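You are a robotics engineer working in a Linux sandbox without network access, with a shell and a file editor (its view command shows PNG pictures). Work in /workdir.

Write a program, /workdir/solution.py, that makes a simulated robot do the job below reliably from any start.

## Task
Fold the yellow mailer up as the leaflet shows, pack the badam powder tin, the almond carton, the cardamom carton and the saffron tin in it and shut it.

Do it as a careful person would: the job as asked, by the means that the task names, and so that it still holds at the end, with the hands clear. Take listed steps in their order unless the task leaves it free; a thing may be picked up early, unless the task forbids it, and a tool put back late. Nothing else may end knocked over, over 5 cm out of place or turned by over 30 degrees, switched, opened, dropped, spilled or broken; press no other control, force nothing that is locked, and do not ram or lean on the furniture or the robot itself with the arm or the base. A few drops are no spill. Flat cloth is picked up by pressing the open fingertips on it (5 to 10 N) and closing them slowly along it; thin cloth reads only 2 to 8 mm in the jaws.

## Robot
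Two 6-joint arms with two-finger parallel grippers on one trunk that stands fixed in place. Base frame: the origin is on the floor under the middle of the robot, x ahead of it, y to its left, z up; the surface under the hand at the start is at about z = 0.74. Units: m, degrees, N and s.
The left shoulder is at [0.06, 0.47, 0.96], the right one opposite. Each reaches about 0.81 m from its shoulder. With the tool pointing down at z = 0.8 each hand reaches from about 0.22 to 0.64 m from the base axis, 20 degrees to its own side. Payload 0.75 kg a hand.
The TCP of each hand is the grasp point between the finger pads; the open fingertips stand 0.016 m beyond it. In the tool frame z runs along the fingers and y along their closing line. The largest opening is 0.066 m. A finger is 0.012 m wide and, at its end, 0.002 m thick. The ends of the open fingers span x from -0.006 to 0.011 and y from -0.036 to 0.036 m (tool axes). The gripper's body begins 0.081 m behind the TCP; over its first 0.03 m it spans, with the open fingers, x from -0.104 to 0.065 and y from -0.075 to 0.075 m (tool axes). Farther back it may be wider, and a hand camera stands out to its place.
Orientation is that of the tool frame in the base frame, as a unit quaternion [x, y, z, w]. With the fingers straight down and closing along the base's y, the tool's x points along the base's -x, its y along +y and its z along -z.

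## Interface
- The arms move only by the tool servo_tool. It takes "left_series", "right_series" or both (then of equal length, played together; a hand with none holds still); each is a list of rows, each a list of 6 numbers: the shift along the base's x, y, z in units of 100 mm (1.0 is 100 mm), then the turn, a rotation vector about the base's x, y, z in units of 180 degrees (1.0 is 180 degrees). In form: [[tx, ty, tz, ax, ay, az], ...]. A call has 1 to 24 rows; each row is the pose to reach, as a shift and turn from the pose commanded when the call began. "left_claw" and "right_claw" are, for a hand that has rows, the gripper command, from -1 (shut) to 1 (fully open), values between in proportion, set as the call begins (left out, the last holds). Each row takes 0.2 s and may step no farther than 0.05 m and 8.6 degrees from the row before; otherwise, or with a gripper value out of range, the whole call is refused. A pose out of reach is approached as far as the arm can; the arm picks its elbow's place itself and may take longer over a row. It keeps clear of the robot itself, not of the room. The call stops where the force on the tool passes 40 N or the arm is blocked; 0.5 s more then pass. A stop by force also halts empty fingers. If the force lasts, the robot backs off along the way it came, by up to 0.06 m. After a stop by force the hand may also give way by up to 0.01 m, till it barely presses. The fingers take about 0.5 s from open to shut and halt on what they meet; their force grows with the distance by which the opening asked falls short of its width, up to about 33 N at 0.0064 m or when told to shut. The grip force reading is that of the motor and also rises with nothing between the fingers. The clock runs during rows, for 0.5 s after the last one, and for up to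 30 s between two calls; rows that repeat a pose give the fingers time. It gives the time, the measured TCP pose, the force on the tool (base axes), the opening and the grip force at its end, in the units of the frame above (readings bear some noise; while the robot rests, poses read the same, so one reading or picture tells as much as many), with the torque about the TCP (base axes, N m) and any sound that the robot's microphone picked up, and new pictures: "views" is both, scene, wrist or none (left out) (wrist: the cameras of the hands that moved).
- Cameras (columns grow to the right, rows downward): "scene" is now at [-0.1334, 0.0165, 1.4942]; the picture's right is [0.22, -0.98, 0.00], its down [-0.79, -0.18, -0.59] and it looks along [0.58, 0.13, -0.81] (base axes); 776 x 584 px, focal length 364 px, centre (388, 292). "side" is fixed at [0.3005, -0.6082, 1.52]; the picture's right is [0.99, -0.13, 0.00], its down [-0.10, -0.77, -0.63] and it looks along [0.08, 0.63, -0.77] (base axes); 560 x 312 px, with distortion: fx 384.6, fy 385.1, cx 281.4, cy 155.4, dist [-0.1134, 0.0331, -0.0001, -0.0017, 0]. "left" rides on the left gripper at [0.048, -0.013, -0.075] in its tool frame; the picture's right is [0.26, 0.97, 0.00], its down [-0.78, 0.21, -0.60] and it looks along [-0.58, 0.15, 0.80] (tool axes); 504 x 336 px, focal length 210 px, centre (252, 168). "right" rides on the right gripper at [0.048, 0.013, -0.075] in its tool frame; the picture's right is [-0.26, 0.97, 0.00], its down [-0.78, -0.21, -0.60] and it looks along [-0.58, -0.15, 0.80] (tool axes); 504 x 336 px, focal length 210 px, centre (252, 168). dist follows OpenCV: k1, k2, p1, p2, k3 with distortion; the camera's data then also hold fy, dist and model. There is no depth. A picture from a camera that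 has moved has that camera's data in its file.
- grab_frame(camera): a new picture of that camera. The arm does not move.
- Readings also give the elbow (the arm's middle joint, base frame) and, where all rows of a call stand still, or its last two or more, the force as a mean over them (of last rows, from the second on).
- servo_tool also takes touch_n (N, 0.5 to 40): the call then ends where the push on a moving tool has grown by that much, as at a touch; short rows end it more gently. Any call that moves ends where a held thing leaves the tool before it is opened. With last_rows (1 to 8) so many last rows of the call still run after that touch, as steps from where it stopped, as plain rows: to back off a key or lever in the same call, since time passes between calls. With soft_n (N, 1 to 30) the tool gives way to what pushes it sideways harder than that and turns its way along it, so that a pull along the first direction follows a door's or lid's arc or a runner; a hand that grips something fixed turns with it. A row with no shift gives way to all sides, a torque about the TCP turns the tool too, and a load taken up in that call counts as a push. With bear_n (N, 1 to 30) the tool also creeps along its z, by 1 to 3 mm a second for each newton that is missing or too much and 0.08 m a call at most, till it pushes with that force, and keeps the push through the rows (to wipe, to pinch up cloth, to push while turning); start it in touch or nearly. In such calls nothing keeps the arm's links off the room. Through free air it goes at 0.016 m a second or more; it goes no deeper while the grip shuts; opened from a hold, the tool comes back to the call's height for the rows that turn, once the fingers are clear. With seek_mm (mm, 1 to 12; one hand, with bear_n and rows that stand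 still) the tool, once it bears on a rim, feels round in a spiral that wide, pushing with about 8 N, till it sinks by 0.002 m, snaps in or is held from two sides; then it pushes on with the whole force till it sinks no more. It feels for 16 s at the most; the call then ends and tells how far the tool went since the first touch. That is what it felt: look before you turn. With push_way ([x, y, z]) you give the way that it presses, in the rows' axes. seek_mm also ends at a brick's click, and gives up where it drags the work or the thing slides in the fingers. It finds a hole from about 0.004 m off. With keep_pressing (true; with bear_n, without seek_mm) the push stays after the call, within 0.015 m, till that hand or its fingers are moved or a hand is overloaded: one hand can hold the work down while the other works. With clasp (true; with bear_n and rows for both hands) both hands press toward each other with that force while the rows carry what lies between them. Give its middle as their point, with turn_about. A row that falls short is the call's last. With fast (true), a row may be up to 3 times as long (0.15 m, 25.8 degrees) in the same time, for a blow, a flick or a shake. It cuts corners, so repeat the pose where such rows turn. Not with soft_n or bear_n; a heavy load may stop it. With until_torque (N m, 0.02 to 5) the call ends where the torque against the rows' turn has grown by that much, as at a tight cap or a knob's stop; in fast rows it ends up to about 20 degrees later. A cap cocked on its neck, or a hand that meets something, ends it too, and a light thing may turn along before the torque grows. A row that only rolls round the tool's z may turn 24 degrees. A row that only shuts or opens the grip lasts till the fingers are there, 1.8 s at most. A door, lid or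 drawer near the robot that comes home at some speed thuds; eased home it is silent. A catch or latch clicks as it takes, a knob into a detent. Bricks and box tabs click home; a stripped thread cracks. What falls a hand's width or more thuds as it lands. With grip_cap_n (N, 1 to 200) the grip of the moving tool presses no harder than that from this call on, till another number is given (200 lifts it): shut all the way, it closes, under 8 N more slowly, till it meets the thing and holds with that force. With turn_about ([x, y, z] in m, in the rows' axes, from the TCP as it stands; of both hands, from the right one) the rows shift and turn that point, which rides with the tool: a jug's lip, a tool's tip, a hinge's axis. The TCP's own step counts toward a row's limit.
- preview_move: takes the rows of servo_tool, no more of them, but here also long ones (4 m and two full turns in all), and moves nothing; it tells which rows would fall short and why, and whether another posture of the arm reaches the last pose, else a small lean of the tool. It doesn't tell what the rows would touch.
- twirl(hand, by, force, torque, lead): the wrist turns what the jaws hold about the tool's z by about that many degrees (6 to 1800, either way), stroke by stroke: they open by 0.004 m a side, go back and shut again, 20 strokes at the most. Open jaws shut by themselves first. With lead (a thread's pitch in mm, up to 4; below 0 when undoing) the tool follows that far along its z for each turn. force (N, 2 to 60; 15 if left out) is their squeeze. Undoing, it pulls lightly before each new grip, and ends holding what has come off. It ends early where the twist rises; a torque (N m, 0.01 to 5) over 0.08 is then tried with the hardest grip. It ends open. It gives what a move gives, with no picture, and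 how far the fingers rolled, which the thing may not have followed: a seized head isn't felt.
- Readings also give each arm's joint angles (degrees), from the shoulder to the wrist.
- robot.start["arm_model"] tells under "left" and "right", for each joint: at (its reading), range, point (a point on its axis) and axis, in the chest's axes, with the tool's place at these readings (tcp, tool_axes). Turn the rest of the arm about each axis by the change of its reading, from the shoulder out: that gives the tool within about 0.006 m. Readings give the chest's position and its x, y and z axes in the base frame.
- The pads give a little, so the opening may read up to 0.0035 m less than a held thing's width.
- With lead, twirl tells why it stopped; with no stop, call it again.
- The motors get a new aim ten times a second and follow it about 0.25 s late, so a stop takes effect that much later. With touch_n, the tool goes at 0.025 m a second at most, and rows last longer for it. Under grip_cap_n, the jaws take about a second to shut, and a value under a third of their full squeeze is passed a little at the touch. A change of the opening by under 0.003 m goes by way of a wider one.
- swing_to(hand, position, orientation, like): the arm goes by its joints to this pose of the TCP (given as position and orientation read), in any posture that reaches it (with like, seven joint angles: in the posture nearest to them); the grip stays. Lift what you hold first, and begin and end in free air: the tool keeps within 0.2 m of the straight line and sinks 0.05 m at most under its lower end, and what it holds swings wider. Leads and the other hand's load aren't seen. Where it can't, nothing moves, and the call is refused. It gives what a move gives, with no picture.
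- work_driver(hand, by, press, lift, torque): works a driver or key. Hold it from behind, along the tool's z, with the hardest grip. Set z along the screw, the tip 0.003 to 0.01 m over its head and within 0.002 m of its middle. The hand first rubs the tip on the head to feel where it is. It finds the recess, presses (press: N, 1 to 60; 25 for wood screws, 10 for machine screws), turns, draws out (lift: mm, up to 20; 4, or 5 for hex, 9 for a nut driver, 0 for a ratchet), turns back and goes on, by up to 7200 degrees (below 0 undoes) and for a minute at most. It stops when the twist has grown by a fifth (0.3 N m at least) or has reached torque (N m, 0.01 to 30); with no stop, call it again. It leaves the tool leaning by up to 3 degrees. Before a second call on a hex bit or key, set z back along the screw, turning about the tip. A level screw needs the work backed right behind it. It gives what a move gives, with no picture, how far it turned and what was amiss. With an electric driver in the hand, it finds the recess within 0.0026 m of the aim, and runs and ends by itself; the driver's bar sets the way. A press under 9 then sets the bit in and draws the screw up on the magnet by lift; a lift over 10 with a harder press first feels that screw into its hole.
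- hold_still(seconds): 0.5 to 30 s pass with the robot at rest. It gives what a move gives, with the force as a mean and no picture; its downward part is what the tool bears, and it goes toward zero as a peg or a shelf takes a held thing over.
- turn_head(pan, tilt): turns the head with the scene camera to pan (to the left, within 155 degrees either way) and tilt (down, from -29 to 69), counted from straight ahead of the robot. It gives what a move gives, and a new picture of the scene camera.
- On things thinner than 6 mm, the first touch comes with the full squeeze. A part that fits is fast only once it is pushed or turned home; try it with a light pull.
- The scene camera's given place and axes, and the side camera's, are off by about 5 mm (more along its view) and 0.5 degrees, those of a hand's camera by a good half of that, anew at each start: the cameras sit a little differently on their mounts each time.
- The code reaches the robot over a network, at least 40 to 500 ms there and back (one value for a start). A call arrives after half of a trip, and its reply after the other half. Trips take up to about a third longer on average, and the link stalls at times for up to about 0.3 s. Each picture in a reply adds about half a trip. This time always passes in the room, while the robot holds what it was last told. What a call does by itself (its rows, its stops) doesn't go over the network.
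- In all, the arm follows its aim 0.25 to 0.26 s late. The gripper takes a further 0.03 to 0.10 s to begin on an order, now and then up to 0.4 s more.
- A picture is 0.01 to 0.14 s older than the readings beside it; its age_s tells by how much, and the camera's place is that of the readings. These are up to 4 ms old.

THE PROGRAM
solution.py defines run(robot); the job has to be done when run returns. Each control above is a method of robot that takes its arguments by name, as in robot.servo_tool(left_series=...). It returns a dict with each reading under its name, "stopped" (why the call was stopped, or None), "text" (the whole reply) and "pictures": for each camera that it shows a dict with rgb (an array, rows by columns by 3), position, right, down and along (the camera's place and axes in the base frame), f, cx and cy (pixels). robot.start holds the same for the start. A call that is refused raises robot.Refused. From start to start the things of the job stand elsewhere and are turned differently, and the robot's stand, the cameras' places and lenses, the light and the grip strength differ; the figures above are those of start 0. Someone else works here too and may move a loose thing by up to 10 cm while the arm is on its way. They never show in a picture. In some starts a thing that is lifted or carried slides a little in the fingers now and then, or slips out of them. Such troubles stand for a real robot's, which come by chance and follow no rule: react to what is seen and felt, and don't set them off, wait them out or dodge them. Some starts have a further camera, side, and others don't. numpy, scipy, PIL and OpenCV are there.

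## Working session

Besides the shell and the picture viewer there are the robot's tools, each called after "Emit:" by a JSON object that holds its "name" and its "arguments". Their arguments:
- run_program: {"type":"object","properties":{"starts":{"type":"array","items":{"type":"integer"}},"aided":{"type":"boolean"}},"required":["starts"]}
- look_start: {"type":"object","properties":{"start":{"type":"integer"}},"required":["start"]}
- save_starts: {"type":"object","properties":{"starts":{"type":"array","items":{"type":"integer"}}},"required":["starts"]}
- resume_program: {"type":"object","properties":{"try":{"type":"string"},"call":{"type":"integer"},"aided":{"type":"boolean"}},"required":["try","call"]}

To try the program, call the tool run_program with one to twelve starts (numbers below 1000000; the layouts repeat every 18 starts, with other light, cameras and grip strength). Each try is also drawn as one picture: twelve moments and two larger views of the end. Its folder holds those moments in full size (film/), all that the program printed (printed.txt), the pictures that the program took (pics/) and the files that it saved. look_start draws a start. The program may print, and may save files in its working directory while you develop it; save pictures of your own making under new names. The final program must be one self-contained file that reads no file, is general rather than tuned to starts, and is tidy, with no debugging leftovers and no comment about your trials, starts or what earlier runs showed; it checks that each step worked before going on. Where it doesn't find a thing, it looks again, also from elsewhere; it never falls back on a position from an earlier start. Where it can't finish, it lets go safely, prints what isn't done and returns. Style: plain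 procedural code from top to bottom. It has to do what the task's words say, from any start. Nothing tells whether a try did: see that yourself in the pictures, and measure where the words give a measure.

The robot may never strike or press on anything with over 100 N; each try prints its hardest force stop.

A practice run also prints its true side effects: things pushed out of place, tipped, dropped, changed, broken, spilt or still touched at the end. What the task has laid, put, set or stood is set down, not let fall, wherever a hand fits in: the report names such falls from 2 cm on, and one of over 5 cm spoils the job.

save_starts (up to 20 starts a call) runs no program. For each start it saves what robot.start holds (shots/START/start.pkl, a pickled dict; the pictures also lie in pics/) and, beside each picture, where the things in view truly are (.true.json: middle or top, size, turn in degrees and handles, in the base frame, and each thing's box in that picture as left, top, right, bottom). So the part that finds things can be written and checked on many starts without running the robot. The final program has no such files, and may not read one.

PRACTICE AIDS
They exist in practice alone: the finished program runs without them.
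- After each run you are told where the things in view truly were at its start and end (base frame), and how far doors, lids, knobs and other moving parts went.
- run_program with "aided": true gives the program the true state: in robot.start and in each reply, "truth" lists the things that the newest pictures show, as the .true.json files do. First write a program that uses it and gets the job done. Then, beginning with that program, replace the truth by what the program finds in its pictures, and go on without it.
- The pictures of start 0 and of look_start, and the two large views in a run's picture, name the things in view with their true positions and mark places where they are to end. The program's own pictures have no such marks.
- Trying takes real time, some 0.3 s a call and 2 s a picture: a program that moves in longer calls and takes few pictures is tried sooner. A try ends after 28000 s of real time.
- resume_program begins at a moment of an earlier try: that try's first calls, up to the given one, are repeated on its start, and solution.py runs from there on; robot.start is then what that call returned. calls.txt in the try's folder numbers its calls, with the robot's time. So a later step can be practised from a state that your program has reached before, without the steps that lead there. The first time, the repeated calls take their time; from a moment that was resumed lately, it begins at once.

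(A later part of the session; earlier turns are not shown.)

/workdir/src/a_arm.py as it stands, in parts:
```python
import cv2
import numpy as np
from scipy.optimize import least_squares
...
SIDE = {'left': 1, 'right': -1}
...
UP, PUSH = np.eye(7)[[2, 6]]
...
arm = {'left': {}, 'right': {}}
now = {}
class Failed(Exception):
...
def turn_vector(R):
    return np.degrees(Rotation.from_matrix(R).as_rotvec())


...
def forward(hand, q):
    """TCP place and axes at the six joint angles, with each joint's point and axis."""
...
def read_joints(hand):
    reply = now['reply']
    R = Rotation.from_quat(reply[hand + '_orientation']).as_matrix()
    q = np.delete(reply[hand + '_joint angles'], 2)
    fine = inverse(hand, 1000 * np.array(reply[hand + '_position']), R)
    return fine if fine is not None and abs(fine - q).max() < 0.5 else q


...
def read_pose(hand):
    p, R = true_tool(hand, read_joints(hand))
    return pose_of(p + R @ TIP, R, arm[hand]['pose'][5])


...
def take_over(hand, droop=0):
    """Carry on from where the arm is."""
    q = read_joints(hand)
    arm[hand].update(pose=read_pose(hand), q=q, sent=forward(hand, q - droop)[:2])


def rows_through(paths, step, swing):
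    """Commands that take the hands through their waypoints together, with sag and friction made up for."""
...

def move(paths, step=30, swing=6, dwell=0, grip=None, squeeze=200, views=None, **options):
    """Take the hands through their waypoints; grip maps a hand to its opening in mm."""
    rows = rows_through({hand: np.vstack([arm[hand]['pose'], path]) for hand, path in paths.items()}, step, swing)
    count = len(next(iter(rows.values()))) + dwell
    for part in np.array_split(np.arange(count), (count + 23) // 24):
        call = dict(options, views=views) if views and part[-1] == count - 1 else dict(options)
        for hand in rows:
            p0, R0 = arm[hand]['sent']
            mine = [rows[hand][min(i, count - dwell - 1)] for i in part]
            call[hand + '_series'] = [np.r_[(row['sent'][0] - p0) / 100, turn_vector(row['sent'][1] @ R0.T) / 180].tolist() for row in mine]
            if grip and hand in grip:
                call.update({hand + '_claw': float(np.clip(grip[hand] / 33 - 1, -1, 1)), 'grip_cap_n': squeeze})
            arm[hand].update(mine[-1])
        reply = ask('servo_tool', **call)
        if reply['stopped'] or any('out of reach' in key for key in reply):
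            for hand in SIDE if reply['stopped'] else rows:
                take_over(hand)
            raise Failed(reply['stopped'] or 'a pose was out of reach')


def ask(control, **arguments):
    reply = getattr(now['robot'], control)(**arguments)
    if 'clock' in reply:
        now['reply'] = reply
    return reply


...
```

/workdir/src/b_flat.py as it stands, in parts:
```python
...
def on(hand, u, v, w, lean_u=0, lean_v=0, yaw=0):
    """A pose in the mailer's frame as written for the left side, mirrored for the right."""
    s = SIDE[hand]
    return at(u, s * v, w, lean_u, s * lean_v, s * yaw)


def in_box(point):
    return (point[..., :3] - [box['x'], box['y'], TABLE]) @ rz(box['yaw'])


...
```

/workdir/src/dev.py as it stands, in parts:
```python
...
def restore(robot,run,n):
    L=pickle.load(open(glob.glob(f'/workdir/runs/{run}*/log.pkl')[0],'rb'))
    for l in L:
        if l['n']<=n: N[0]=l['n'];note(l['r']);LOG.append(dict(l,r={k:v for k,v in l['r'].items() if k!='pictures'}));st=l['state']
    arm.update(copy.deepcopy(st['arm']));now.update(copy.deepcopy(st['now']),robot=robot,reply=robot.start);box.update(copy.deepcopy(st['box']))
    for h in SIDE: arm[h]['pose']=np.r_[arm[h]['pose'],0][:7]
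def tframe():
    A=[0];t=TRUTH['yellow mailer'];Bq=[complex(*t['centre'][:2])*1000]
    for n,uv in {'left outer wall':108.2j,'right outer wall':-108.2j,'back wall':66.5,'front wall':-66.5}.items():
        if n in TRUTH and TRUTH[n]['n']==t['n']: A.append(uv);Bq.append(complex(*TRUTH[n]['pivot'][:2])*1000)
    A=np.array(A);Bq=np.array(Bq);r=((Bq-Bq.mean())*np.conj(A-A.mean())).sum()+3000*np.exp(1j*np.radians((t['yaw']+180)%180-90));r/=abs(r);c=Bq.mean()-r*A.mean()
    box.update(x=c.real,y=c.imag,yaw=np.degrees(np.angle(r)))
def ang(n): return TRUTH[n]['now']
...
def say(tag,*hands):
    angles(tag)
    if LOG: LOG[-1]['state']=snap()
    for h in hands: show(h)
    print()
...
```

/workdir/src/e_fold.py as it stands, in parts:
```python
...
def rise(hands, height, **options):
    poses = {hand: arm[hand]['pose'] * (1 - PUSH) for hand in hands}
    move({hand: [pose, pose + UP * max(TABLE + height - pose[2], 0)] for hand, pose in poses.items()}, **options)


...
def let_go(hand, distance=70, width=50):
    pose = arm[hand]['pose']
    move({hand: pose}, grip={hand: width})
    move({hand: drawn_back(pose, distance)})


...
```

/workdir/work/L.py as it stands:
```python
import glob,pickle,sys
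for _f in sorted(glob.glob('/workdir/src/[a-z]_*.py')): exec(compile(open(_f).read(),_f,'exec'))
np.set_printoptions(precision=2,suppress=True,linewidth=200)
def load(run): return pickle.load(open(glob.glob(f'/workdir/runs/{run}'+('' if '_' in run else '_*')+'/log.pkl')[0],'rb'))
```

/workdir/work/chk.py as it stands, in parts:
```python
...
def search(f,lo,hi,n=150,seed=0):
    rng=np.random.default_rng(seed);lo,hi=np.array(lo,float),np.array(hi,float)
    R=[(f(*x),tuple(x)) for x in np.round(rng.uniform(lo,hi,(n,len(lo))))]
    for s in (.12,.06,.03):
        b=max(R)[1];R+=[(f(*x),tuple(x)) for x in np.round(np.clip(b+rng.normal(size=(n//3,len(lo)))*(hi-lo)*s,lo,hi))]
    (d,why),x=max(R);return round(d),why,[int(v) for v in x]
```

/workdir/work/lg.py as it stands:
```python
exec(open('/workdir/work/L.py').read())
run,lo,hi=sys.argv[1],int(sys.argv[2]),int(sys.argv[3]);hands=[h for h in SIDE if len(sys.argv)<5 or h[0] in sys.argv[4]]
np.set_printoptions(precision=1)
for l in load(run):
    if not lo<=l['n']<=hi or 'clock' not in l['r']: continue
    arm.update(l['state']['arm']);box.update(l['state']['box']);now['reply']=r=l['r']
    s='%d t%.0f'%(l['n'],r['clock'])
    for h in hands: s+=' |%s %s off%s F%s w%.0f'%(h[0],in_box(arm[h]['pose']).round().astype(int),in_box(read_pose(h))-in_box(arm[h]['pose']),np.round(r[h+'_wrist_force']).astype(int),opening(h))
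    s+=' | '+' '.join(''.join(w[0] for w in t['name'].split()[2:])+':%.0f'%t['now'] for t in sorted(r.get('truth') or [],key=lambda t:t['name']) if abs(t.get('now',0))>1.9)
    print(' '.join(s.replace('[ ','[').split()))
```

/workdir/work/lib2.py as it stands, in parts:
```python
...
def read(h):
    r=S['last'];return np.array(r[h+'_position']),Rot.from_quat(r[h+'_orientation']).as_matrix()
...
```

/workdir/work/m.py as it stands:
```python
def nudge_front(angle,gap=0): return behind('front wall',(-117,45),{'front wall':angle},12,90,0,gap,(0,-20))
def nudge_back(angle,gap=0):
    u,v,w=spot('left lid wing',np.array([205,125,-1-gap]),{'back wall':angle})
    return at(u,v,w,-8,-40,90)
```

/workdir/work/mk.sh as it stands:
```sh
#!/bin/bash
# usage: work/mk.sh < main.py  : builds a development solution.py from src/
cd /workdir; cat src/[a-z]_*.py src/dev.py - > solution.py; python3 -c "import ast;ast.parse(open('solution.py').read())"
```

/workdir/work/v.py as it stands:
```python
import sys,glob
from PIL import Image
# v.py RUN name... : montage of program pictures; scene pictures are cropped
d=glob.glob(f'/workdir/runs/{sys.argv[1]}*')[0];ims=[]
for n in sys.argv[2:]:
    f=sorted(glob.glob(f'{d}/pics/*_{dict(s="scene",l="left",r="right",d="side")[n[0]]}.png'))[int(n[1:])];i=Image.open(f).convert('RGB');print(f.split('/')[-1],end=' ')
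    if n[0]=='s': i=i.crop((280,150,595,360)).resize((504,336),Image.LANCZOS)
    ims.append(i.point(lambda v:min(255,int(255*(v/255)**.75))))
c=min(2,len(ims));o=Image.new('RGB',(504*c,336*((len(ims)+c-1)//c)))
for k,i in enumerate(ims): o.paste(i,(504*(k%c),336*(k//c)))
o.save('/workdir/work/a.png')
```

View /workdir/work/a.png

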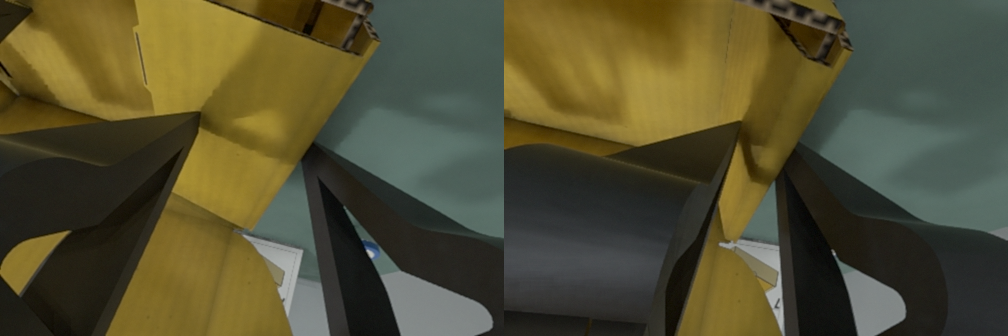

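```bash
cd /workdir
(cat work/m.py; cat <<'E'
def astride(hand,height,width): return on(hand,-22,110.5-width/2,height,17)
def main(robot):
    restore(robot,'050',186);tframe();hand='left'
    for height,width in ((44,40),(30,38),(20,36)):
        move({hand: astride(hand,height,width)}, step=5, grip={hand: width})
        say(height, hand)
    for height,width in ((21,28),(23,20),(24,13),(24,6)):
        move({hand: astride(hand,height,width)}, step=5, grip={hand: width},squeeze=25)
        say(width, hand)
    let_go(hand, 80, 40)
    say('side')
    rise([hand],130,views='wrist')
E
) | work/mk.sh
```

```text
(no output)
```

Emit:
{"name": "resume_program", "arguments": {"try": "050_start1", "call": 186, "aided": true}}

```text
start 1: the program ran to its end; ended at 537 s after 3 calls; force stops 0; side effects: gift box is still touched; gift box left side is still touched; gift box left inner is still touched; picture: runs/051_start1/film.png
truly, at the start (base frame, m): yellow mailer middle [0.33, -0.029, 0.741], turned -90.0 degrees; badam powder tin middle [0.447, 0.238, 0.753], turned -17.0 degrees; yellow mailer inside top [0.334, -0.029, 0.743], turned -90.0 degrees; almond carton middle [0.295, 0.334, 0.75], turned -36.0 degrees; cardamom carton middle [0.445, -0.321, 0.749], turned 63.0 degrees; saffron tin middle [0.508, -0.227, 0.748], turned -90.0 degrees; yellow mailer left inner wall middle [0.331, 0.18, 0.741], turned to 0.0 degrees (shut 90.0, open 0.0); yellow mailer left wall top middle [0.331, 0.146, 0.741], turned to 0.0 degrees (shut 90.0, open 0.0); yellow mailer left outer wall middle [0.331, 0.111, 0.741], turned to 0.0 degrees (shut 90.0, open 0.0); yellow mailer left back ear middle [0.428, 0.105, 0.741], turned to 0.0 degrees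 (shut 90.0, open 0.0); yellow mailer right outer wall middle [0.33, -0.169, 0.741], turned to 0.0 degrees (shut 90.0, open 0.0); yellow mailer right wall top middle [0.33, -0.204, 0.741], turned to 0.0 degrees (shut 90.0, open 0.0); yellow mailer left front ear middle [0.234, 0.106, 0.741], turned to -0.0 degrees (shut 90.0, open 0.0); yellow mailer right front ear middle [0.233, -0.164, 0.741], turned to -0.0 degrees (shut 90.0, open 0.0); yellow mailer left lid wing middle [0.527, 0.091, 0.741], turned to 0.0 degrees (shut 90.0, open 0.0); yellow mailer right inner wall middle [0.33, -0.238, 0.741], turned to 0.0 degrees (shut 90.0, open 0.0)
truly, at the end (base frame, m): yellow mailer middle [0.435, 0.004, 0.741], turned -90.0 degrees; badam powder tin middle [0.59, 0.261, 0.753], turned -13.0 degrees; yellow mailer inside top [0.439, 0.004, 0.743], turned -90.0 degrees; almond carton middle [0.295, 0.334, 0.75], turned -36.0 degrees; cardamom carton middle [0.579, -0.352, 0.749], turned 0.0 degrees; saffron tin middle [0.588, -0.262, 0.748], turned -89.0 degrees; yellow mailer left inner wall middle [0.435, 0.086, 0.778], turned to 44.6 degrees (shut 90.0, open 0.0); yellow mailer left front ear middle [0.397, 0.108, 0.774], turned to 90.3 degrees (shut 90.0, open 0.0); yellow mailer left outer wall middle [0.435, 0.112, 0.773], turned to 90.3 degrees (shut 90.0, open 0.0); yellow mailer left wall top middle [0.435, 0.108, 0.804], turned to 98.7 degrees (shut 90.0, open 0.0); yellow mailer right front ear middle [0.396, -0.106, 0.774], turned to 80.8 degrees (shut 90.0, open 0.0); yellow mailer left back ear middle [0.474, 0.108, 0.774], turned to 89.9 degrees (shut 90.0, open 0.0); yellow mailer right back ear middle [0.474, -0.107, 0.774], turned to 79.2 degrees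 (shut 90.0, open 0.0); yellow mailer front wall middle [0.366, 0.004, 0.773], turned to 86.1 degrees (shut 90.0, open 0.0); yellow mailer right outer wall middle [0.435, -0.136, 0.742], turned to 0.1 degrees (shut 90.0, open 0.0); yellow mailer back wall middle [0.504, 0.003, 0.773], turned to 86.0 degrees (shut 90.0, open 0.0)
truly, parts that move: yellow mailer left inner wall turns from 90 (shut) to 0 (open) degrees: 0 at the start, 0 to 44.6 on the way, 44.6 at the end; yellow mailer left wall top turns from 90 (shut) to 0 (open) degrees: 0 at the start, 0 to 98.7 on the way, 98.7 at the end; yellow mailer left outer wall turns from 90 (shut) to 0 (open) degrees: 0 at the start, 0 to 90.6 on the way, 90.3 at the end; yellow mailer left back ear turns from 90 (shut) to 0 (open) degrees: 0 at the start, 0 to 92.3 on the way, 89.9 at the end; yellow mailer right outer wall turns from 90 (shut) to 0 (open) degrees: 0 at the start, 0 to 0.1 on the way, 0.1 at the end; yellow mailer right wall top turns from 90 (shut) to 0 (open) degrees: 0 at the start, 0 to 0.7 on the way, 0.7 at the end; yellow mailer left front ear turns from 90 (shut) to 0 (open) degrees: -0 at the start, -0 to 92.8 on the way, 90.3 at the end; yellow mailer right front ear turns from 90 (shut) to 0 (open) degrees: -0 at the start, -0 to 80.9 on the way, 80.8 at the end
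187 44 bw:85 fw:85 lbe:92 lfe:93 liw:22 llw:2 low:90 lwt:94 rbe:79 rfe:81 x:435 y:4 | l off 4 -1 7 F15 w40.2 
188 30 lbe:90 lfe:91 liw:35 lwt:98 | l off 5 -2 8 F7 w38.2 
189 STOP stopped in row 3 (left hand): the held thing left the tool; the commanded pose is now the 
ERR stopped in row 3 (left hand): the held thing left the tool; the commanded pose is now the measured one
```

```bash
cd /workdir && python3 work/lg.py 051 185 190 | cut -c1-170; python3 - <<'E'
exec(open('work/L.py').read())
print(load('051')[-1]['r']['text'][:1500])
E
```

```text
185 t532 |l [-22 93 58] off[3.4 -2.5 5.3] F[-6 11 4] w52 |r [-15 -54 3] off[2.4 1.2 0.6] F[0 -1 24] w0 | bw:84 fw:84 lbe:91 lfe:90 liw:14 low:89 lwt:79 rbe:79 rfe:81
186 t533 |l [-22 93 51] off[3.4 -2.5 6.3] F[-8 11 4] w48 |r [-15 -54 3] off[2.4 1.2 0.6] F[-1 -1 24] w0 | bw:84 fw:84 lbe:90 lfe:89 liw:18 low:88 lwt:86 rbe:79 rfe:81
187 t534 |l [-22 90 44] off[3.9 -1.5 7.5] F[-7 12 6] w40 |r [-15 -55 3] off[2.5 1.2 0.6] F[0 0 23] w0 | bw:85 fw:85 lbe:92 lfe:93 liw:22 low:90 lwt:94 rbe:79 rfe:81
188 t536 |l [-22 92 30] off[4.6 -1.6 7.7] F[2 -1 6] w38 |r [-15 -55 3] off[2.5 1.2 0.5] F[2 -1 24] w0 | bw:86 fw:86 lbe:90 lfe:91 liw:35 low:90 lwt:98 rbe:79 rfe:81
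189 t537 |l [-22 92 20] off[3.1 -1. 10.4] F[-4 5 0] w36 |r [-15 -55 3] off[2.1 1.6 0.6] F[-4 -3 3] w0 | bw:86 fw:86 lbe:90 lfe:90 liw:45 low:90 lwt:99 rbe:79 rfe:81
clock: 536.6
left_position: [0.4118, 0.0859, 0.7882]
left_orientation: [0.069, 0.982, 0.009, 0.174]
left_wrist_force: [-3.7, 5.2, -0.4]
left_moment: [-0.34, -0.19, -0.09]
left_gripper_width: 0.0356
left_gripper_force: 2.2
left_joint angles: [53.5, 39.2, 0.0, 87.5, -23.3, 43.2, 61.0]
left_elbow: [0.2009, 0.2817, 1.1581]
right_position: [0.4223, -0.0628, 0.7566]
right_orientation: [0.701, 0.705, 0.1, -0.038]
right_wrist_force: [-3.9, -3.1, 3.0]
right_moment: [0.25, -0.32, -0.02]
right_gripper_width: 0.0
right_gripper_force: 22.9
right_joint angles: [46.9, 46.5, 0.0, 78.4, 5.9, 43.7, 132.7]
right_elbow: [0.2373, -0.2835, 1.1258]
left joints allow a turn about the tool's z of: [230.0, -110.0]
chest position: [0.0, -0.0002, 0.96]
chest axes: [[1.0, 0.0, 0.0001], [0.0, 1.0, 0.0001], [-0.0001, -0.0001, 1.0]]
head pan, tilt: [7.3, 48.4]
stopped in row 3 (left hand): the held thing left the tool; the commanded pose is now the measured one
```

```bash
cd /workdir && python3 - <<'E'
s=open('src/a_arm.py').read()
a=s.index('def move(');b=s.index('def ask(')
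s=s[:a]+'''def series(hand, rows):
    p0, R0 = arm[hand]['sent']
    return [np.r_[(row['sent'][0] - p0) / 100, turn_vector(row['sent'][1] @ R0.T) / 180].tolist() for row in rows]


def move(paths, step=30, swing=6, dwell=0, grip=None, squeeze=200, views=None):
    """Take the hands through their waypoints; grip maps a hand to its opening in mm."""
    rows = rows_through({hand: np.vstack([arm[hand]['pose'], path]) for hand, path in paths.items()}, step, swing)
    rows = {hand: mine + mine[-1:] * dwell for hand, mine in rows.items()}
    done, count = 0, len(next(iter(rows.values())))
    while done < count:
        end = min(done + 24, count)
        call = dict(views=views) if views and end == count else {}
        for hand in rows:
            call[hand + '_series'] = series(hand, rows[hand][done:end])
            if grip and hand in grip:
                call.update({hand + '_claw': float(np.clip(grip[hand] / 33 - 1, -1, 1)), 'grip_cap_n': squeeze})
        reply = ask('servo_tool', **call)
        for hand in rows:
            arm[hand].update(rows[hand][end - 1])
        released = re.search(r'row (\\d+).*left the tool', reply['stopped'] or '')
        if released:
            end = done + max(int(released[1]) - 2, 0)
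            for hand in SIDE:
                rows.setdefault(hand, [dict(arm[hand])] * count)
                arm[hand]['sent'] = forward(hand, read_joints(hand))[:2]
        elif reply['stopped'] or any('out of reach' in key for key in reply):
            for hand in SIDE if reply['stopped'] else rows:
                take_over(hand)
            raise Failed(reply['stopped'] or 'a pose was out of reach')
        done = end


'''+s[b:]
s=s.replace('import cv2\n','import re\n\nimport cv2\n',1)
s=s.replace('''    reply = getattr(now['robot'], control)(**arguments)
''','''    try:
        reply = getattr(now['robot'], control)(**arguments)
    except now['robot'].Refused as refusal:
        raise Failed(str(refusal))
''')
open('src/a_arm.py','w').write(s)
E
(cat work/m.py; cat <<'E'
def astride(hand,height,width): return on(hand,-22,110.5-width/2,height,17)
def main(robot):
    restore(robot,'050',186);tframe();hand='left'
    for height,width in ((44,40),(30,38),(18,36)):
        move({hand: astride(hand,height,width)}, step=5, grip={hand: width})
        say(height, hand)
    for height,width in ((19,28),(21,20),(23,13),(23,6)):
        move({hand: astride(hand,height,width)}, step=5, grip={hand: width},squeeze=25)
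        say(width, hand)
    let_go(hand, 80, 40)
    say('side')
    rise([hand],130,views='wrist')
E
) | work/mk.sh
```

```text
(no output)
```

Emit:
{"name": "resume_program", "arguments": {"try": "050_start1", "call": 186, "aided": true}}

```text
start 1: the program ran to its end; ended at 545 s after 11 calls; force stops 0; side effects: gift box is still touched; picture: runs/052_start1/film.png
truly, at the start (base frame, m): yellow mailer middle [0.33, -0.029, 0.741], turned -90.0 degrees; badam powder tin middle [0.447, 0.238, 0.753], turned -17.0 degrees; yellow mailer inside top [0.334, -0.029, 0.743], turned -90.0 degrees; almond carton middle [0.295, 0.334, 0.75], turned -36.0 degrees; cardamom carton middle [0.445, -0.321, 0.749], turned 63.0 degrees; saffron tin middle [0.508, -0.227, 0.748], turned -90.0 degrees; yellow mailer left inner wall middle [0.331, 0.18, 0.741], turned to 0.0 degrees (shut 90.0, open 0.0); yellow mailer left wall top middle [0.331, 0.146, 0.741], turned to 0.0 degrees (shut 90.0, open 0.0); yellow mailer left outer wall middle [0.331, 0.111, 0.741], turned to 0.0 degrees (shut 90.0, open 0.0); yellow mailer left back ear middle [0.428, 0.105, 0.741], turned to 0.0 degrees (shut 90.0, open 0.0); yellow mailer right outer wall middle [0.33, -0.169, 0.741], turned to 0.0 degrees (shut 90.0, open 0.0); yellow mailer right wall top middle [0.33, -0.204, 0.741], turned to 0.0 degrees (shut 90.0, open 0.0); yellow mailer left front ear middle [0.234, 0.106, 0.741], turned to -0.0 degrees (shut 90.0, open 0.0); yellow mailer right front ear middle [0.233, -0.164, 0.741], turned to -0.0 degrees (shut 90.0, open 0.0); yellow mailer left lid wing middle [0.527, 0.091, 0.741], turned to 0.0 degrees (shut 90.0, open 0.0); yellow mailer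 right inner wall middle [0.33, -0.238, 0.741], turned to 0.0 degrees (shut 90.0, open 0.0)
truly, at the end (base frame, m): yellow mailer middle [0.435, 0.002, 0.741], turned -90.0 degrees; badam powder tin middle [0.59, 0.261, 0.753], turned -13.0 degrees; yellow mailer inside top [0.439, 0.002, 0.743], turned -90.0 degrees; almond carton middle [0.295, 0.334, 0.75], turned -36.0 degrees; cardamom carton middle [0.579, -0.352, 0.749], turned 0.0 degrees; saffron tin middle [0.588, -0.262, 0.748], turned -89.0 degrees; yellow mailer right front ear middle [0.396, -0.107, 0.774], turned to 80.8 degrees (shut 90.0, open 0.0); yellow mailer right back ear middle [0.474, -0.108, 0.774], turned to 79.2 degrees (shut 90.0, open 0.0); yellow mailer front wall middle [0.367, 0.003, 0.773], turned to 86.1 degrees (shut 90.0, open 0.0); yellow mailer right outer wall middle [0.434, -0.138, 0.742], turned to 0.8 degrees (shut 90.0, open 0.0); yellow mailer back wall middle [0.504, 0.002, 0.773], turned to 86.0 degrees (shut 90.0, open 0.0); yellow mailer left wall top middle [0.436, 0.108, 0.806], turned to 70.8 degrees (shut 90.0, open 0.0); yellow mailer right wall top middle [0.434, -0.172, 0.742], turned to 0.7 degrees (shut 90.0, open 0.0); yellow mailer left lid wing middle [0.511, 0.122, 0.871], turned to 1.4 degrees (shut 90.0, open 0.0); yellow mailer left front ear middle [0.397, 0.108, 0.774], turned to 89.5 degrees (shut 90.0, open 0.0); yellow mailer left inner wall middle [0.436, 0.102, 0.776], turned to 103.8 degrees (shut 90.0, open 0.0)
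truly, parts that move: yellow mailer left inner wall turns from 90 (shut) to 0 (open) degrees: 0 at the start, 0 to 103.9 on the way, 103.8 at the end; yellow mailer left wall top turns from 90 (shut) to 0 (open) degrees: 0 at the start, 0 to 98.8 on the way, 70.8 at the end; yellow mailer left outer wall turns from 90 (shut) to 0 (open) degrees: 0 at the start, 0 to 90.6 on the way, 89.5 at the end; yellow mailer left back ear turns from 90 (shut) to 0 (open) degrees: 0 at the start, 0 to 92.3 on the way, 89.5 at the end; yellow mailer right outer wall turns from 90 (shut) to 0 (open) degrees: 0 at the start, 0 to 1.2 on the way, 0.8 at the end; yellow mailer right wall top turns from 90 (shut) to 0 (open) degrees: 0 at the start, 0 to 0.7 on the way, 0.7 at the end; yellow mailer left front ear turns from 90 (shut) to 0 (open) degrees: -0 at the start, -0 to 92.8 on the way, 89.5 at the end; yellow mailer right front ear turns from 90 (shut) to 0 (open) degrees: -0 at the start, -0 to 80.9 on the way, 80.8 at the end
187 44 bw:85 fw:85 lbe:92 lfe:93 liw:22 llw:2 low:90 lwt:94 rbe:79 rfe:81 x:435 y:4 | l off 4 -1 7 F15 w40.2 
188 30 lbe:90 lfe:91 liw:35 lwt:98 | l off 5 -2 8 F7 w38.2 
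189 STOP stopped in row 3 (left hand): the held thing left the tool; the commanded pose is now the 
190 18 liw:45 | l off 5 -2 10 F5 w36.3 
191 28 liw:54 | l off 6 -3 9 F17 w28.5 
192 20 liw:63 y:2 | l off 6 -4 8 F20 w21.7 
193 13 liw:82 lwt:84 z:2 | l off 6 -5 10 F18 w17.3 
194 6 liw:102 lwt:72 | l off 6 -6 12 F18 w12.5 
196 side liw:104 z:0
```

```bash
cd /workdir && python3 - <<'E'
exec(open('work/L.py').read())
for l in load('052')[-5:]: print(l['n'],l['r']['left_gripper_force'],l['r']['text'].split('head pan')[1][:200])
E
(cat work/m.py; cat <<'E'
def astride(hand,height,width): return on(hand,-22,110.5-width/2,height,17)
def main(robot):
    restore(robot,'052',194);tframe();hand='left'
    move({hand: astride(hand,23,6)}, step=5, grip={hand: 0},dwell=5);say('full',hand)
    move({hand: astride(hand,23,14)}, step=5, grip={hand: 30});say('open',hand)
    move({hand: astride(hand,12,14)}, step=5, grip={hand: 30});say('low',hand)
    move({hand: astride(hand,12,10)}, step=5, grip={hand: 0},dwell=3);say('full',hand)
    print(now['reply']['text'].split('head pan')[1][:200])
    let_go(hand, 80, 40)
    say('side')
    rise([hand],130,views='wrist')
E
) | work/mk.sh
```

```text
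193 18.5 , tilt: [7.3, 48.4]
194 20.2 , tilt: [7.3, 48.4]
195 0.0 , tilt: [7.3, 48.4]
196 0.0 , tilt: [7.3, 48.4]
197 0.0 , tilt: [7.3, 48.4]
```

Emit:
{"name": "resume_program", "arguments": {"try": "052_start1", "call": 194, "aided": true}}

```text
start 1: the program ran to its end; ended at 551 s after 7 calls; force stops 0; side effects: gift box is still touched; picture: runs/053_start1/film.png
truly, at the start (base frame, m): yellow mailer middle [0.33, -0.029, 0.741], turned -90.0 degrees; badam powder tin middle [0.447, 0.238, 0.753], turned -17.0 degrees; yellow mailer inside top [0.334, -0.029, 0.743], turned -90.0 degrees; almond carton middle [0.295, 0.334, 0.75], turned -36.0 degrees; cardamom carton middle [0.445, -0.321, 0.749], turned 63.0 degrees; saffron tin middle [0.508, -0.227, 0.748], turned -90.0 degrees; yellow mailer left inner wall middle [0.331, 0.18, 0.741], turned to 0.0 degrees (shut 90.0, open 0.0); yellow mailer left wall top middle [0.331, 0.146, 0.741], turned to 0.0 degrees (shut 90.0, open 0.0); yellow mailer left outer wall middle [0.331, 0.111, 0.741], turned to 0.0 degrees (shut 90.0, open 0.0); yellow mailer left back ear middle [0.428, 0.105, 0.741], turned to 0.0 degrees (shut 90.0, open 0.0); yellow mailer right outer wall middle [0.33, -0.169, 0.741], turned to 0.0 degrees (shut 90.0, open 0.0); yellow mailer right wall top middle [0.33, -0.204, 0.741], turned to 0.0 degrees (shut 90.0, open 0.0); yellow mailer left front ear middle [0.234, 0.106, 0.741], turned to -0.0 degrees (shut 90.0, open 0.0); yellow mailer right front ear middle [0.233, -0.164, 0.741], turned to -0.0 degrees (shut 90.0, open 0.0); yellow mailer left lid wing middle [0.527, 0.091, 0.741], turned to 0.0 degrees (shut 90.0, open 0.0); yellow mailer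 right inner wall middle [0.33, -0.238, 0.741], turned to 0.0 degrees (shut 90.0, open 0.0)
truly, at the end (base frame, m): yellow mailer middle [0.437, 0.001, 0.741], turned -91.0 degrees; badam powder tin middle [0.59, 0.261, 0.753], turned -13.0 degrees; yellow mailer inside top [0.441, 0.0, 0.743], turned -91.0 degrees; almond carton middle [0.295, 0.334, 0.75], turned -36.0 degrees; cardamom carton middle [0.579, -0.352, 0.749], turned 0.0 degrees; saffron tin middle [0.588, -0.262, 0.748], turned -89.0 degrees; yellow mailer right front ear middle [0.396, -0.108, 0.774], turned to 80.8 degrees (shut 90.0, open 0.0); yellow mailer right back ear middle [0.474, -0.111, 0.774], turned to 79.1 degrees (shut 90.0, open 0.0); yellow mailer front wall middle [0.368, 0.002, 0.773], turned to 85.8 degrees (shut 90.0, open 0.0); yellow mailer right outer wall middle [0.434, -0.139, 0.742], turned to 0.6 degrees (shut 90.0, open 0.0); yellow mailer back wall middle [0.506, -0.001, 0.773], turned to 85.4 degrees (shut 90.0, open 0.0); yellow mailer left wall top middle [0.439, 0.106, 0.806], turned to 69.4 degrees (shut 90.0, open 0.0); yellow mailer right wall top middle [0.434, -0.174, 0.742], turned to 0.7 degrees (shut 90.0, open 0.0); yellow mailer left lid wing middle [0.515, 0.12, 0.871], turned to 1.4 degrees (shut 90.0, open 0.0); yellow mailer left front ear middle [0.4, 0.106, 0.774], turned to 89.6 degrees (shut 90.0, open 0.0); yellow mailer left inner wall middle [0.439, 0.102, 0.776], turned to 109.1 degrees (shut 90.0, open 0.0)
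truly, parts that move: yellow mailer left inner wall turns from 90 (shut) to 0 (open) degrees: 0 at the start, 0 to 114.4 on the way, 109.1 at the end; yellow mailer left wall top turns from 90 (shut) to 0 (open) degrees: 0 at the start, 0 to 98.8 on the way, 69.4 at the end; yellow mailer left outer wall turns from 90 (shut) to 0 (open) degrees: 0 at the start, 0 to 90.6 on the way, 89.8 at the end; yellow mailer left back ear turns from 90 (shut) to 0 (open) degrees: 0 at the start, 0 to 92.3 on the way, 89.6 at the end; yellow mailer right outer wall turns from 90 (shut) to 0 (open) degrees: 0 at the start, 0 to 1.2 on the way, 0.6 at the end; yellow mailer right wall top turns from 90 (shut) to 0 (open) degrees: 0 at the start, 0 to 0.7 on the way, 0.7 at the end; yellow mailer left front ear turns from 90 (shut) to 0 (open) degrees: -0 at the start, -0 to 92.8 on the way, 89.6 at the end; yellow mailer right front ear turns from 90 (shut) to 0 (open) degrees: -0 at the start, -0 to 80.9 on the way, 80.8 at the end
195 full bw:86 fw:86 lbe:90 lfe:90 liw:114 llw:2 low:90 lwt:65 rbe:79 rfe:81 x:436 y:2 z:2 | l off 6 -4 12 F12 w8.5 
196 open liw:78 low:87 lwt:67 z:0 | l off 6 -7 17 F11 w30.1 
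197 low low:90 lwt:73 | l off 9 -10 21 F8 w30.1 
198 full liw:110 lwt:70 | l off 11 -3 19 F10 w8.5 
, tilt: [7.3, 48.4]
200 side
```

```bash
cd /workdir
(cat work/m.py; cat <<'E'
def astride(hand,height,width): return on(hand,-22,110.5-width/2,height,17)
def main(robot):
    restore(robot,'053',200);tframe();hand='left'
    top=on(hand,-22,103,67,10,0,90)
    move({hand:[arm[hand]['pose']+30*UP,top+40*UP]},grip={hand:0},views='wrist')
    move({hand:[top+8*UP,top]},step=8);say('touch',hand)
    move({hand:top+8*PUSH},swing=2.5);say('8',hand)
    move({hand:top+16*PUSH},swing=2.5);say('16',hand)
    move({hand:[top,top+30*UP]});say('rest')
    def low(v,w): return on(hand,-22,v+15,w,17)
    move({hand:[top+50*UP,low(94,110),low(94,80)]},grip={hand:30})
    move({hand:low(94,20)},step=8);say('in',hand)
    move({hand:low(108,20)},step=3);say('108',hand)
    move({hand:low(118,10)},step=3);say('118',hand)
    move({hand:[low(94,20),low(94,100)]},step=10,views='wrist');say('out',hand)
E
) | work/mk.sh
```

```text
(no output)
```

Emit:
{"name": "resume_program", "arguments": {"try": "053_start1", "call": 200, "aided": true}}

```text
start 1: the program ran to its end; ended at 573 s after 10 calls; force stops 0; side effects: gift box is still touched; picture: runs/054_start1/film.png
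truly, at the start (base frame, m): yellow mailer middle [0.33, -0.029, 0.741], turned -90.0 degrees; badam powder tin middle [0.447, 0.238, 0.753], turned -17.0 degrees; yellow mailer inside top [0.334, -0.029, 0.743], turned -90.0 degrees; almond carton middle [0.295, 0.334, 0.75], turned -36.0 degrees; cardamom carton middle [0.445, -0.321, 0.749], turned 63.0 degrees; saffron tin middle [0.508, -0.227, 0.748], turned -90.0 degrees; yellow mailer left inner wall middle [0.331, 0.18, 0.741], turned to 0.0 degrees (shut 90.0, open 0.0); yellow mailer left wall top middle [0.331, 0.146, 0.741], turned to 0.0 degrees (shut 90.0, open 0.0); yellow mailer left outer wall middle [0.331, 0.111, 0.741], turned to 0.0 degrees (shut 90.0, open 0.0); yellow mailer left back ear middle [0.428, 0.105, 0.741], turned to 0.0 degrees (shut 90.0, open 0.0); yellow mailer right outer wall middle [0.33, -0.169, 0.741], turned to 0.0 degrees (shut 90.0, open 0.0); yellow mailer right wall top middle [0.33, -0.204, 0.741], turned to 0.0 degrees (shut 90.0, open 0.0); yellow mailer left front ear middle [0.234, 0.106, 0.741], turned to -0.0 degrees (shut 90.0, open 0.0); yellow mailer right front ear middle [0.233, -0.164, 0.741], turned to -0.0 degrees (shut 90.0, open 0.0); yellow mailer left lid wing middle [0.527, 0.091, 0.741], turned to 0.0 degrees (shut 90.0, open 0.0); yellow mailer right inner wall middle [0.33, -0.238, 0.741], turned to 0.0 degrees (shut 90.0, open 0.0)
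truly, at the end (base frame, m): yellow mailer middle [0.436, 0.002, 0.741], turned -91.0 degrees; badam powder tin middle [0.59, 0.261, 0.753], turned -13.0 degrees; yellow mailer inside top [0.44, 0.002, 0.743], turned -91.0 degrees; almond carton middle [0.295, 0.334, 0.75], turned -36.0 degrees; cardamom carton middle [0.579, -0.352, 0.749], turned 0.0 degrees; saffron tin middle [0.588, -0.262, 0.748], turned -89.0 degrees; yellow mailer right front ear middle [0.394, -0.107, 0.774], turned to 80.7 degrees (shut 90.0, open 0.0); yellow mailer left wall top middle [0.438, 0.108, 0.806], turned to 69.5 degrees (shut 90.0, open 0.0); yellow mailer right back ear middle [0.473, -0.109, 0.774], turned to 79.1 degrees (shut 90.0, open 0.0); yellow mailer front wall middle [0.367, 0.004, 0.773], turned to 85.8 degrees (shut 90.0, open 0.0); yellow mailer right outer wall middle [0.433, -0.138, 0.742], turned to 0.4 degrees (shut 90.0, open 0.0); yellow mailer left lid wing middle [0.514, 0.121, 0.871], turned to 1.4 degrees (shut 90.0, open 0.0); yellow mailer left inner wall middle [0.438, 0.103, 0.776], turned to 108.8 degrees (shut 90.0, open 0.0); yellow mailer left outer wall middle [0.438, 0.111, 0.773], turned to 89.8 degrees (shut 90.0, open 0.0); yellow mailer back wall middle [0.505, 0.001, 0.773], turned to 85.4 degrees (shut 90.0, open 0.0); yellow mailer right wall top middle [0.432, -0.172, 0.742], turned to 0.7 degrees (shut 90.0, open 0.0)
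truly, parts that move: yellow mailer left inner wall turns from 90 (shut) to 0 (open) degrees: 0 at the start, 0 to 114.4 on the way, 108.8 at the end; yellow mailer left wall top turns from 90 (shut) to 0 (open) degrees: 0 at the start, 0 to 72.7 on the way, 69.5 at the end; yellow mailer left outer wall turns from 90 (shut) to 0 (open) degrees: 0 at the start, 0 to 90.2 on the way, 89.8 at the end; yellow mailer left back ear turns from 90 (shut) to 0 (open) degrees: 0 at the start, 0 to 0 on the way, 0 at the end; yellow mailer right outer wall turns from 90 (shut) to 0 (open) degrees: 0 at the start, 0 to 1.2 on the way, 0.4 at the end; yellow mailer right wall top turns from 90 (shut) to 0 (open) degrees: 0 at the start, 0 to 0.7 on the way, 0.7 at the end; yellow mailer left front ear turns from 90 (shut) to 0 (open) degrees: -0 at the start, -0 to 89.8 on the way, 89.6 at the end; yellow mailer right front ear turns from 90 (shut) to 0 (open) degrees: -0 at the start, -0 to 80.8 on the way, 80.7 at the end
202 touch bw:85 fw:86 lbe:90 lfe:90 liw:109 low:90 lwt:69 rbe:79 rfe:81 x:437 | l off 7 -6 17 F5 w0.0 
203 8  | l off 1 0 1 F7 w0.0 
204 16  | l off 1 0 1 F26 w0.0 
205 rest  
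207 in  | l off 7 -8 18 F5 w29.9 
208 108  | l off 6 -9 16 F14 w30.3 
209 118  | l off 4 -17 19 F11 w31.1 
210 out y:2 | l off 5 -8 15 F8 w30.0
```

```bash
cd /workdir && python3 work/v.py 054 l0 l1; python3 - <<'E'
exec(open('work/L.py').read())
for l in load('054'):
    if l['n']<190: continue
    T={''.join(w[0] for w in t['name'].split()[2:]):t['now'] for t in l['r'].get('truth') or [] if 'now' in t}
    o,t,i=T.get('low',90),T.get('lwt',0),T.get('liw',0);r=np.radians
    print(l['n'],o,t,i,'tab v %.1f z %.1f'%(108.2+63.1*np.cos(r(o))+6.8*np.cos(r(o+t))+63*np.cos(r(o+t+i)),1.4+63.1*np.sin(r(o))+6.8*np.sin(r(o+t))+63*np.sin(r(o+t+i))))
E
```

```text
258_left.png 268_left.png 190 90.4 98.7 44.9 tab v 64.0 z 12.5
191 90.4 98.8 53.7 tab v 72.3 z 7.3
192 89.3 97.7 63.2 tab v 80.9 z 4.4
193 89.0 84.3 82.4 tab v 87.0 z 4.2
194 89.5 71.6 102.2 tab v 95.0 z 4.1
195 90.1 65.4 114.4 tab v 101.8 z 4.3
196 86.9 67.3 77.8 tab v 66.7 z 17.7
197 90.2 72.7 76.7 tab v 69.6 z 12.2
198 90.0 70.0 110.0 tab v 101.8 z 3.8
199 89.8 69.4 109.1 tab v 100.2 z 3.9
200 89.8 69.4 109.1 tab v 100.2 z 3.9
201 89.8 69.4 109.0 tab v 100.1 z 3.9
202 89.8 69.4 109.0 tab v 100.1 z 3.9
203 89.8 69.5 108.9 tab v 100.1 z 3.9
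204 89.8 69.7 108.7 tab v 100.1 z 3.9
205 89.8 69.5 108.9 tab v 100.1 z 3.9
206 89.8 69.5 108.8 tab v 100.0 z 3.9
207 89.8 69.5 108.8 tab v 100.0 z 3.9
208 89.8 69.5 108.8 tab v 100.0 z 3.9
209 89.8 69.5 108.7 tab v 99.9 z 3.9
210 89.8 69.5 108.8 tab v 100.0 z 3.9
```

View /workdir/work/a.png

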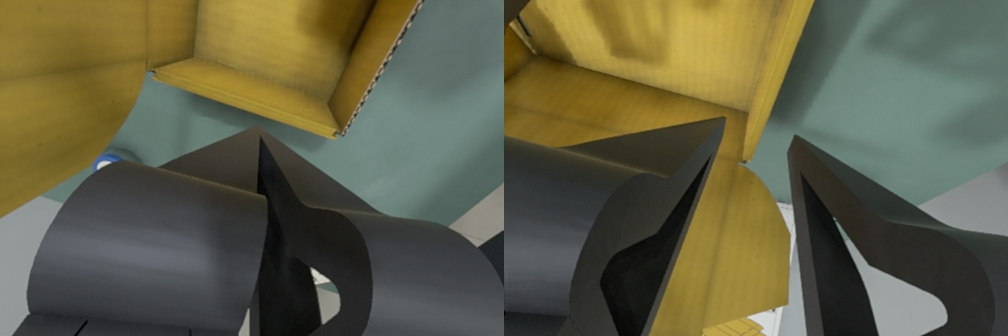

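```bash
cd /workdir
cat >> work/m.py <<'E'
def astride(hand,height,width): return on(hand,-22,110.5-width/2,height,17)
def tab(h):
    o,t,i=[np.radians(ang(h+n)) for n in(' outer wall',' wall top',' inner wall')]
    return 'tab v%.1f z%.1f g%.0f'%(108.2+63.1*np.cos(o)+6.8*np.cos(o+t)+64.1*np.cos(o+t+i),1.4+63.1*np.sin(o)+6.8*np.sin(o+t)+64.1*np.sin(o+t+i),now['reply'][h+'_gripper_force'])
def resync(hand):
    p,R=arm[hand]['sent']
    r=ask('swing_to',hand=hand,position=(p/1000).tolist(),orientation=Rotation.from_matrix(R).as_quat().tolist())
    print(r['clock'],r['text'].split('head pan')[1][:200])
E
(cat work/m.py; cat <<'E'
def main(robot):
    restore(robot,'054',210);tframe();hand='left';print(robot.start['clock'])
    resync(hand);say('sync',hand,'right')
    move({hand:astride(hand,80,12)},grip={hand:30});say('above',hand)
    move({hand:astride(hand,25,12)},step=8);say('in',hand)
    for cap in (200,12,6,3,1.5):
        move({hand: astride(hand,25,12)}, grip={hand: 0},squeeze=cap,dwell=3);say(tab(hand),hand)
    let_go(hand, 80, 40);say(tab(hand),hand)
E
) | work/mk.sh
```

```text
(no output)
```

Emit:
{"name": "resume_program", "arguments": {"try": "054_start1", "call": 210, "aided": true}}

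```text
start 1: the program ran to its end; ended at 586 s after 10 calls; force stops 0; side effects: gift box is still touched; picture: runs/055_start1/film.png
truly, at the start (base frame, m): yellow mailer middle [0.33, -0.029, 0.741], turned -90.0 degrees; badam powder tin middle [0.447, 0.238, 0.753], turned -17.0 degrees; yellow mailer inside top [0.334, -0.029, 0.743], turned -90.0 degrees; almond carton middle [0.295, 0.334, 0.75], turned -36.0 degrees; cardamom carton middle [0.445, -0.321, 0.749], turned 63.0 degrees; saffron tin middle [0.508, -0.227, 0.748], turned -90.0 degrees; yellow mailer left inner wall middle [0.331, 0.18, 0.741], turned to 0.0 degrees (shut 90.0, open 0.0); yellow mailer left wall top middle [0.331, 0.146, 0.741], turned to 0.0 degrees (shut 90.0, open 0.0); yellow mailer left outer wall middle [0.331, 0.111, 0.741], turned to 0.0 degrees (shut 90.0, open 0.0); yellow mailer left back ear middle [0.428, 0.105, 0.741], turned to 0.0 degrees (shut 90.0, open 0.0); yellow mailer right outer wall middle [0.33, -0.169, 0.741], turned to 0.0 degrees (shut 90.0, open 0.0); yellow mailer right wall top middle [0.33, -0.204, 0.741], turned to 0.0 degrees (shut 90.0, open 0.0); yellow mailer left front ear middle [0.234, 0.106, 0.741], turned to -0.0 degrees (shut 90.0, open 0.0); yellow mailer right front ear middle [0.233, -0.164, 0.741], turned to -0.0 degrees (shut 90.0, open 0.0); yellow mailer left lid wing middle [0.527, 0.091, 0.741], turned to 0.0 degrees (shut 90.0, open 0.0); yellow mailer right inner wall middle [0.33, -0.238, 0.741], turned to 0.0 degrees (shut 90.0, open 0.0)
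truly, at the end (base frame, m): yellow mailer middle [0.436, 0.002, 0.741], turned -91.0 degrees; badam powder tin middle [0.59, 0.261, 0.753], turned -13.0 degrees; yellow mailer inside top [0.44, 0.002, 0.743], turned -91.0 degrees; almond carton middle [0.295, 0.334, 0.75], turned -36.0 degrees; cardamom carton middle [0.579, -0.352, 0.749], turned 0.0 degrees; saffron tin middle [0.588, -0.262, 0.748], turned -89.0 degrees; yellow mailer right front ear middle [0.394, -0.107, 0.774], turned to 80.7 degrees (shut 90.0, open 0.0); yellow mailer left wall top middle [0.438, 0.107, 0.805], turned to 78.9 degrees (shut 90.0, open 0.0); yellow mailer right back ear middle [0.473, -0.11, 0.774], turned to 79.1 degrees (shut 90.0, open 0.0); yellow mailer front wall middle [0.367, 0.003, 0.773], turned to 85.7 degrees (shut 90.0, open 0.0); yellow mailer right outer wall middle [0.433, -0.138, 0.742], turned to 0.3 degrees (shut 90.0, open 0.0); yellow mailer left inner wall middle [0.438, 0.103, 0.775], turned to 100.3 degrees (shut 90.0, open 0.0); yellow mailer left outer wall middle [0.439, 0.11, 0.773], turned to 89.6 degrees (shut 90.0, open 0.0); yellow mailer back wall middle [0.505, 0.0, 0.773], turned to 85.4 degrees (shut 90.0, open 0.0); yellow mailer right wall top middle [0.432, -0.173, 0.742], turned to 0.6 degrees (shut 90.0, open 0.0); yellow mailer left lid wing middle [0.515, 0.121, 0.871], turned to 1.4 degrees (shut 90.0, open 0.0)
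truly, parts that move: yellow mailer left inner wall turns from 90 (shut) to 0 (open) degrees: 0 at the start, 0 to 111.8 on the way, 100.3 at the end; yellow mailer left wall top turns from 90 (shut) to 0 (open) degrees: 0 at the start, 0 to 79.1 on the way, 78.9 at the end; yellow mailer left outer wall turns from 90 (shut) to 0 (open) degrees: 0 at the start, 0 to 90.3 on the way, 89.6 at the end; yellow mailer left back ear turns from 90 (shut) to 0 (open) degrees: 0 at the start, 0 to 0 on the way, 0 at the end; yellow mailer right outer wall turns from 90 (shut) to 0 (open) degrees: 0 at the start, 0 to 0.6 on the way, 0.3 at the end; yellow mailer right wall top turns from 90 (shut) to 0 (open) degrees: 0 at the start, 0 to 0.7 on the way, 0.6 at the end; yellow mailer left front ear turns from 90 (shut) to 0 (open) degrees: -0 at the start, -0 to 89.6 on the way, 89.6 at the end; yellow mailer right front ear turns from 90 (shut) to 0 (open) degrees: -0 at the start, -0 to 80.8 on the way, 80.7 at the end
573.3
574.1 , tilt: [7.3, 48.4]
211 sync bw:85 fw:86 lbe:90 lfe:90 liw:109 low:90 lwt:70 rbe:79 rfe:81 x:436 y:2 | l off 4 -8 15 F9 w30.2 | r off 2 0 1 F13 w0.0 
212 above  | l off 1 -3 4 F4 w30.2 
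213 in  | l off 0 -3 4 F5 w30.2 
214 tab v101.9 z2.9 g32 liw:112 | l off 1 0 2 F9 w8.0 
215 tab v101.9 z2.9 g14  | l off 1 0 2 F10 w8.6 
216 tab v101.8 z2.6 g7 liw:109 | l off 1 0 2 F7 w8.8 
217 tab v101.9 z1.7 g5 liw:102 lwt:78 | l off 1 -1 1 F6 w9.1 
218 tab v101.9 z1.7 g4  | l off 1 0 1 F12 w9.2 
220 tab v100.6 z1.8 g0 liw:100 | l off 2 -2 1 F14 w40.5
```

```bash
cd /workdir
(cat work/m.py; cat <<'E'
def updown(tag):
    o=[]
    for z in (170,130):
        move({h:on(h,-20,150,z,5,-10,90) for h in SIDE},step=10,dwell=2)
        o.append([in_box(read_pose(h))-in_box(arm[h]['pose']) for h in SIDE])
    print(tag,*np.mean(o,0),'half',*(np.diff(o,axis=0)[0]/2))
def main(robot):
    restore(robot,'055',220);tframe();hand='left'
    top=on(hand,-22,103,66,10,0,90)
    move({hand:[arm[hand]['pose']+30*UP,top+40*UP]},grip={hand:0})
    move({hand:[top+8*UP,top]},step=8);say(tab(hand),hand)
    move({hand:top+6*PUSH},swing=2.5);say(tab(hand),hand)
    move({hand:top+14*PUSH},swing=2.5);say(tab(hand),hand)
    move({hand:[top,top+30*UP]});say(tab(hand))
    rise(SIDE,130);updown('a')
    r=now['reply'];q={h:read_joints(h) for h in SIDE}
    ask('swing_to',hand=hand,position=r['left_position'],orientation=r['left_orientation']);say('sw','left','right')
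    arm[hand]['sent']=forward(hand,q[hand])[:2]
    updown('b')
    hand='right';r=now['reply'];q={h:read_joints(h) for h in SIDE}
    ask('swing_to',hand=hand,position=r['right_position'],orientation=r['right_orientation']);say('sw','left','right')
    arm[hand]['sent']=forward(hand,q[hand])[:2]
    updown('c')
E
) | work/mk.sh
```

```text
(no output)
```

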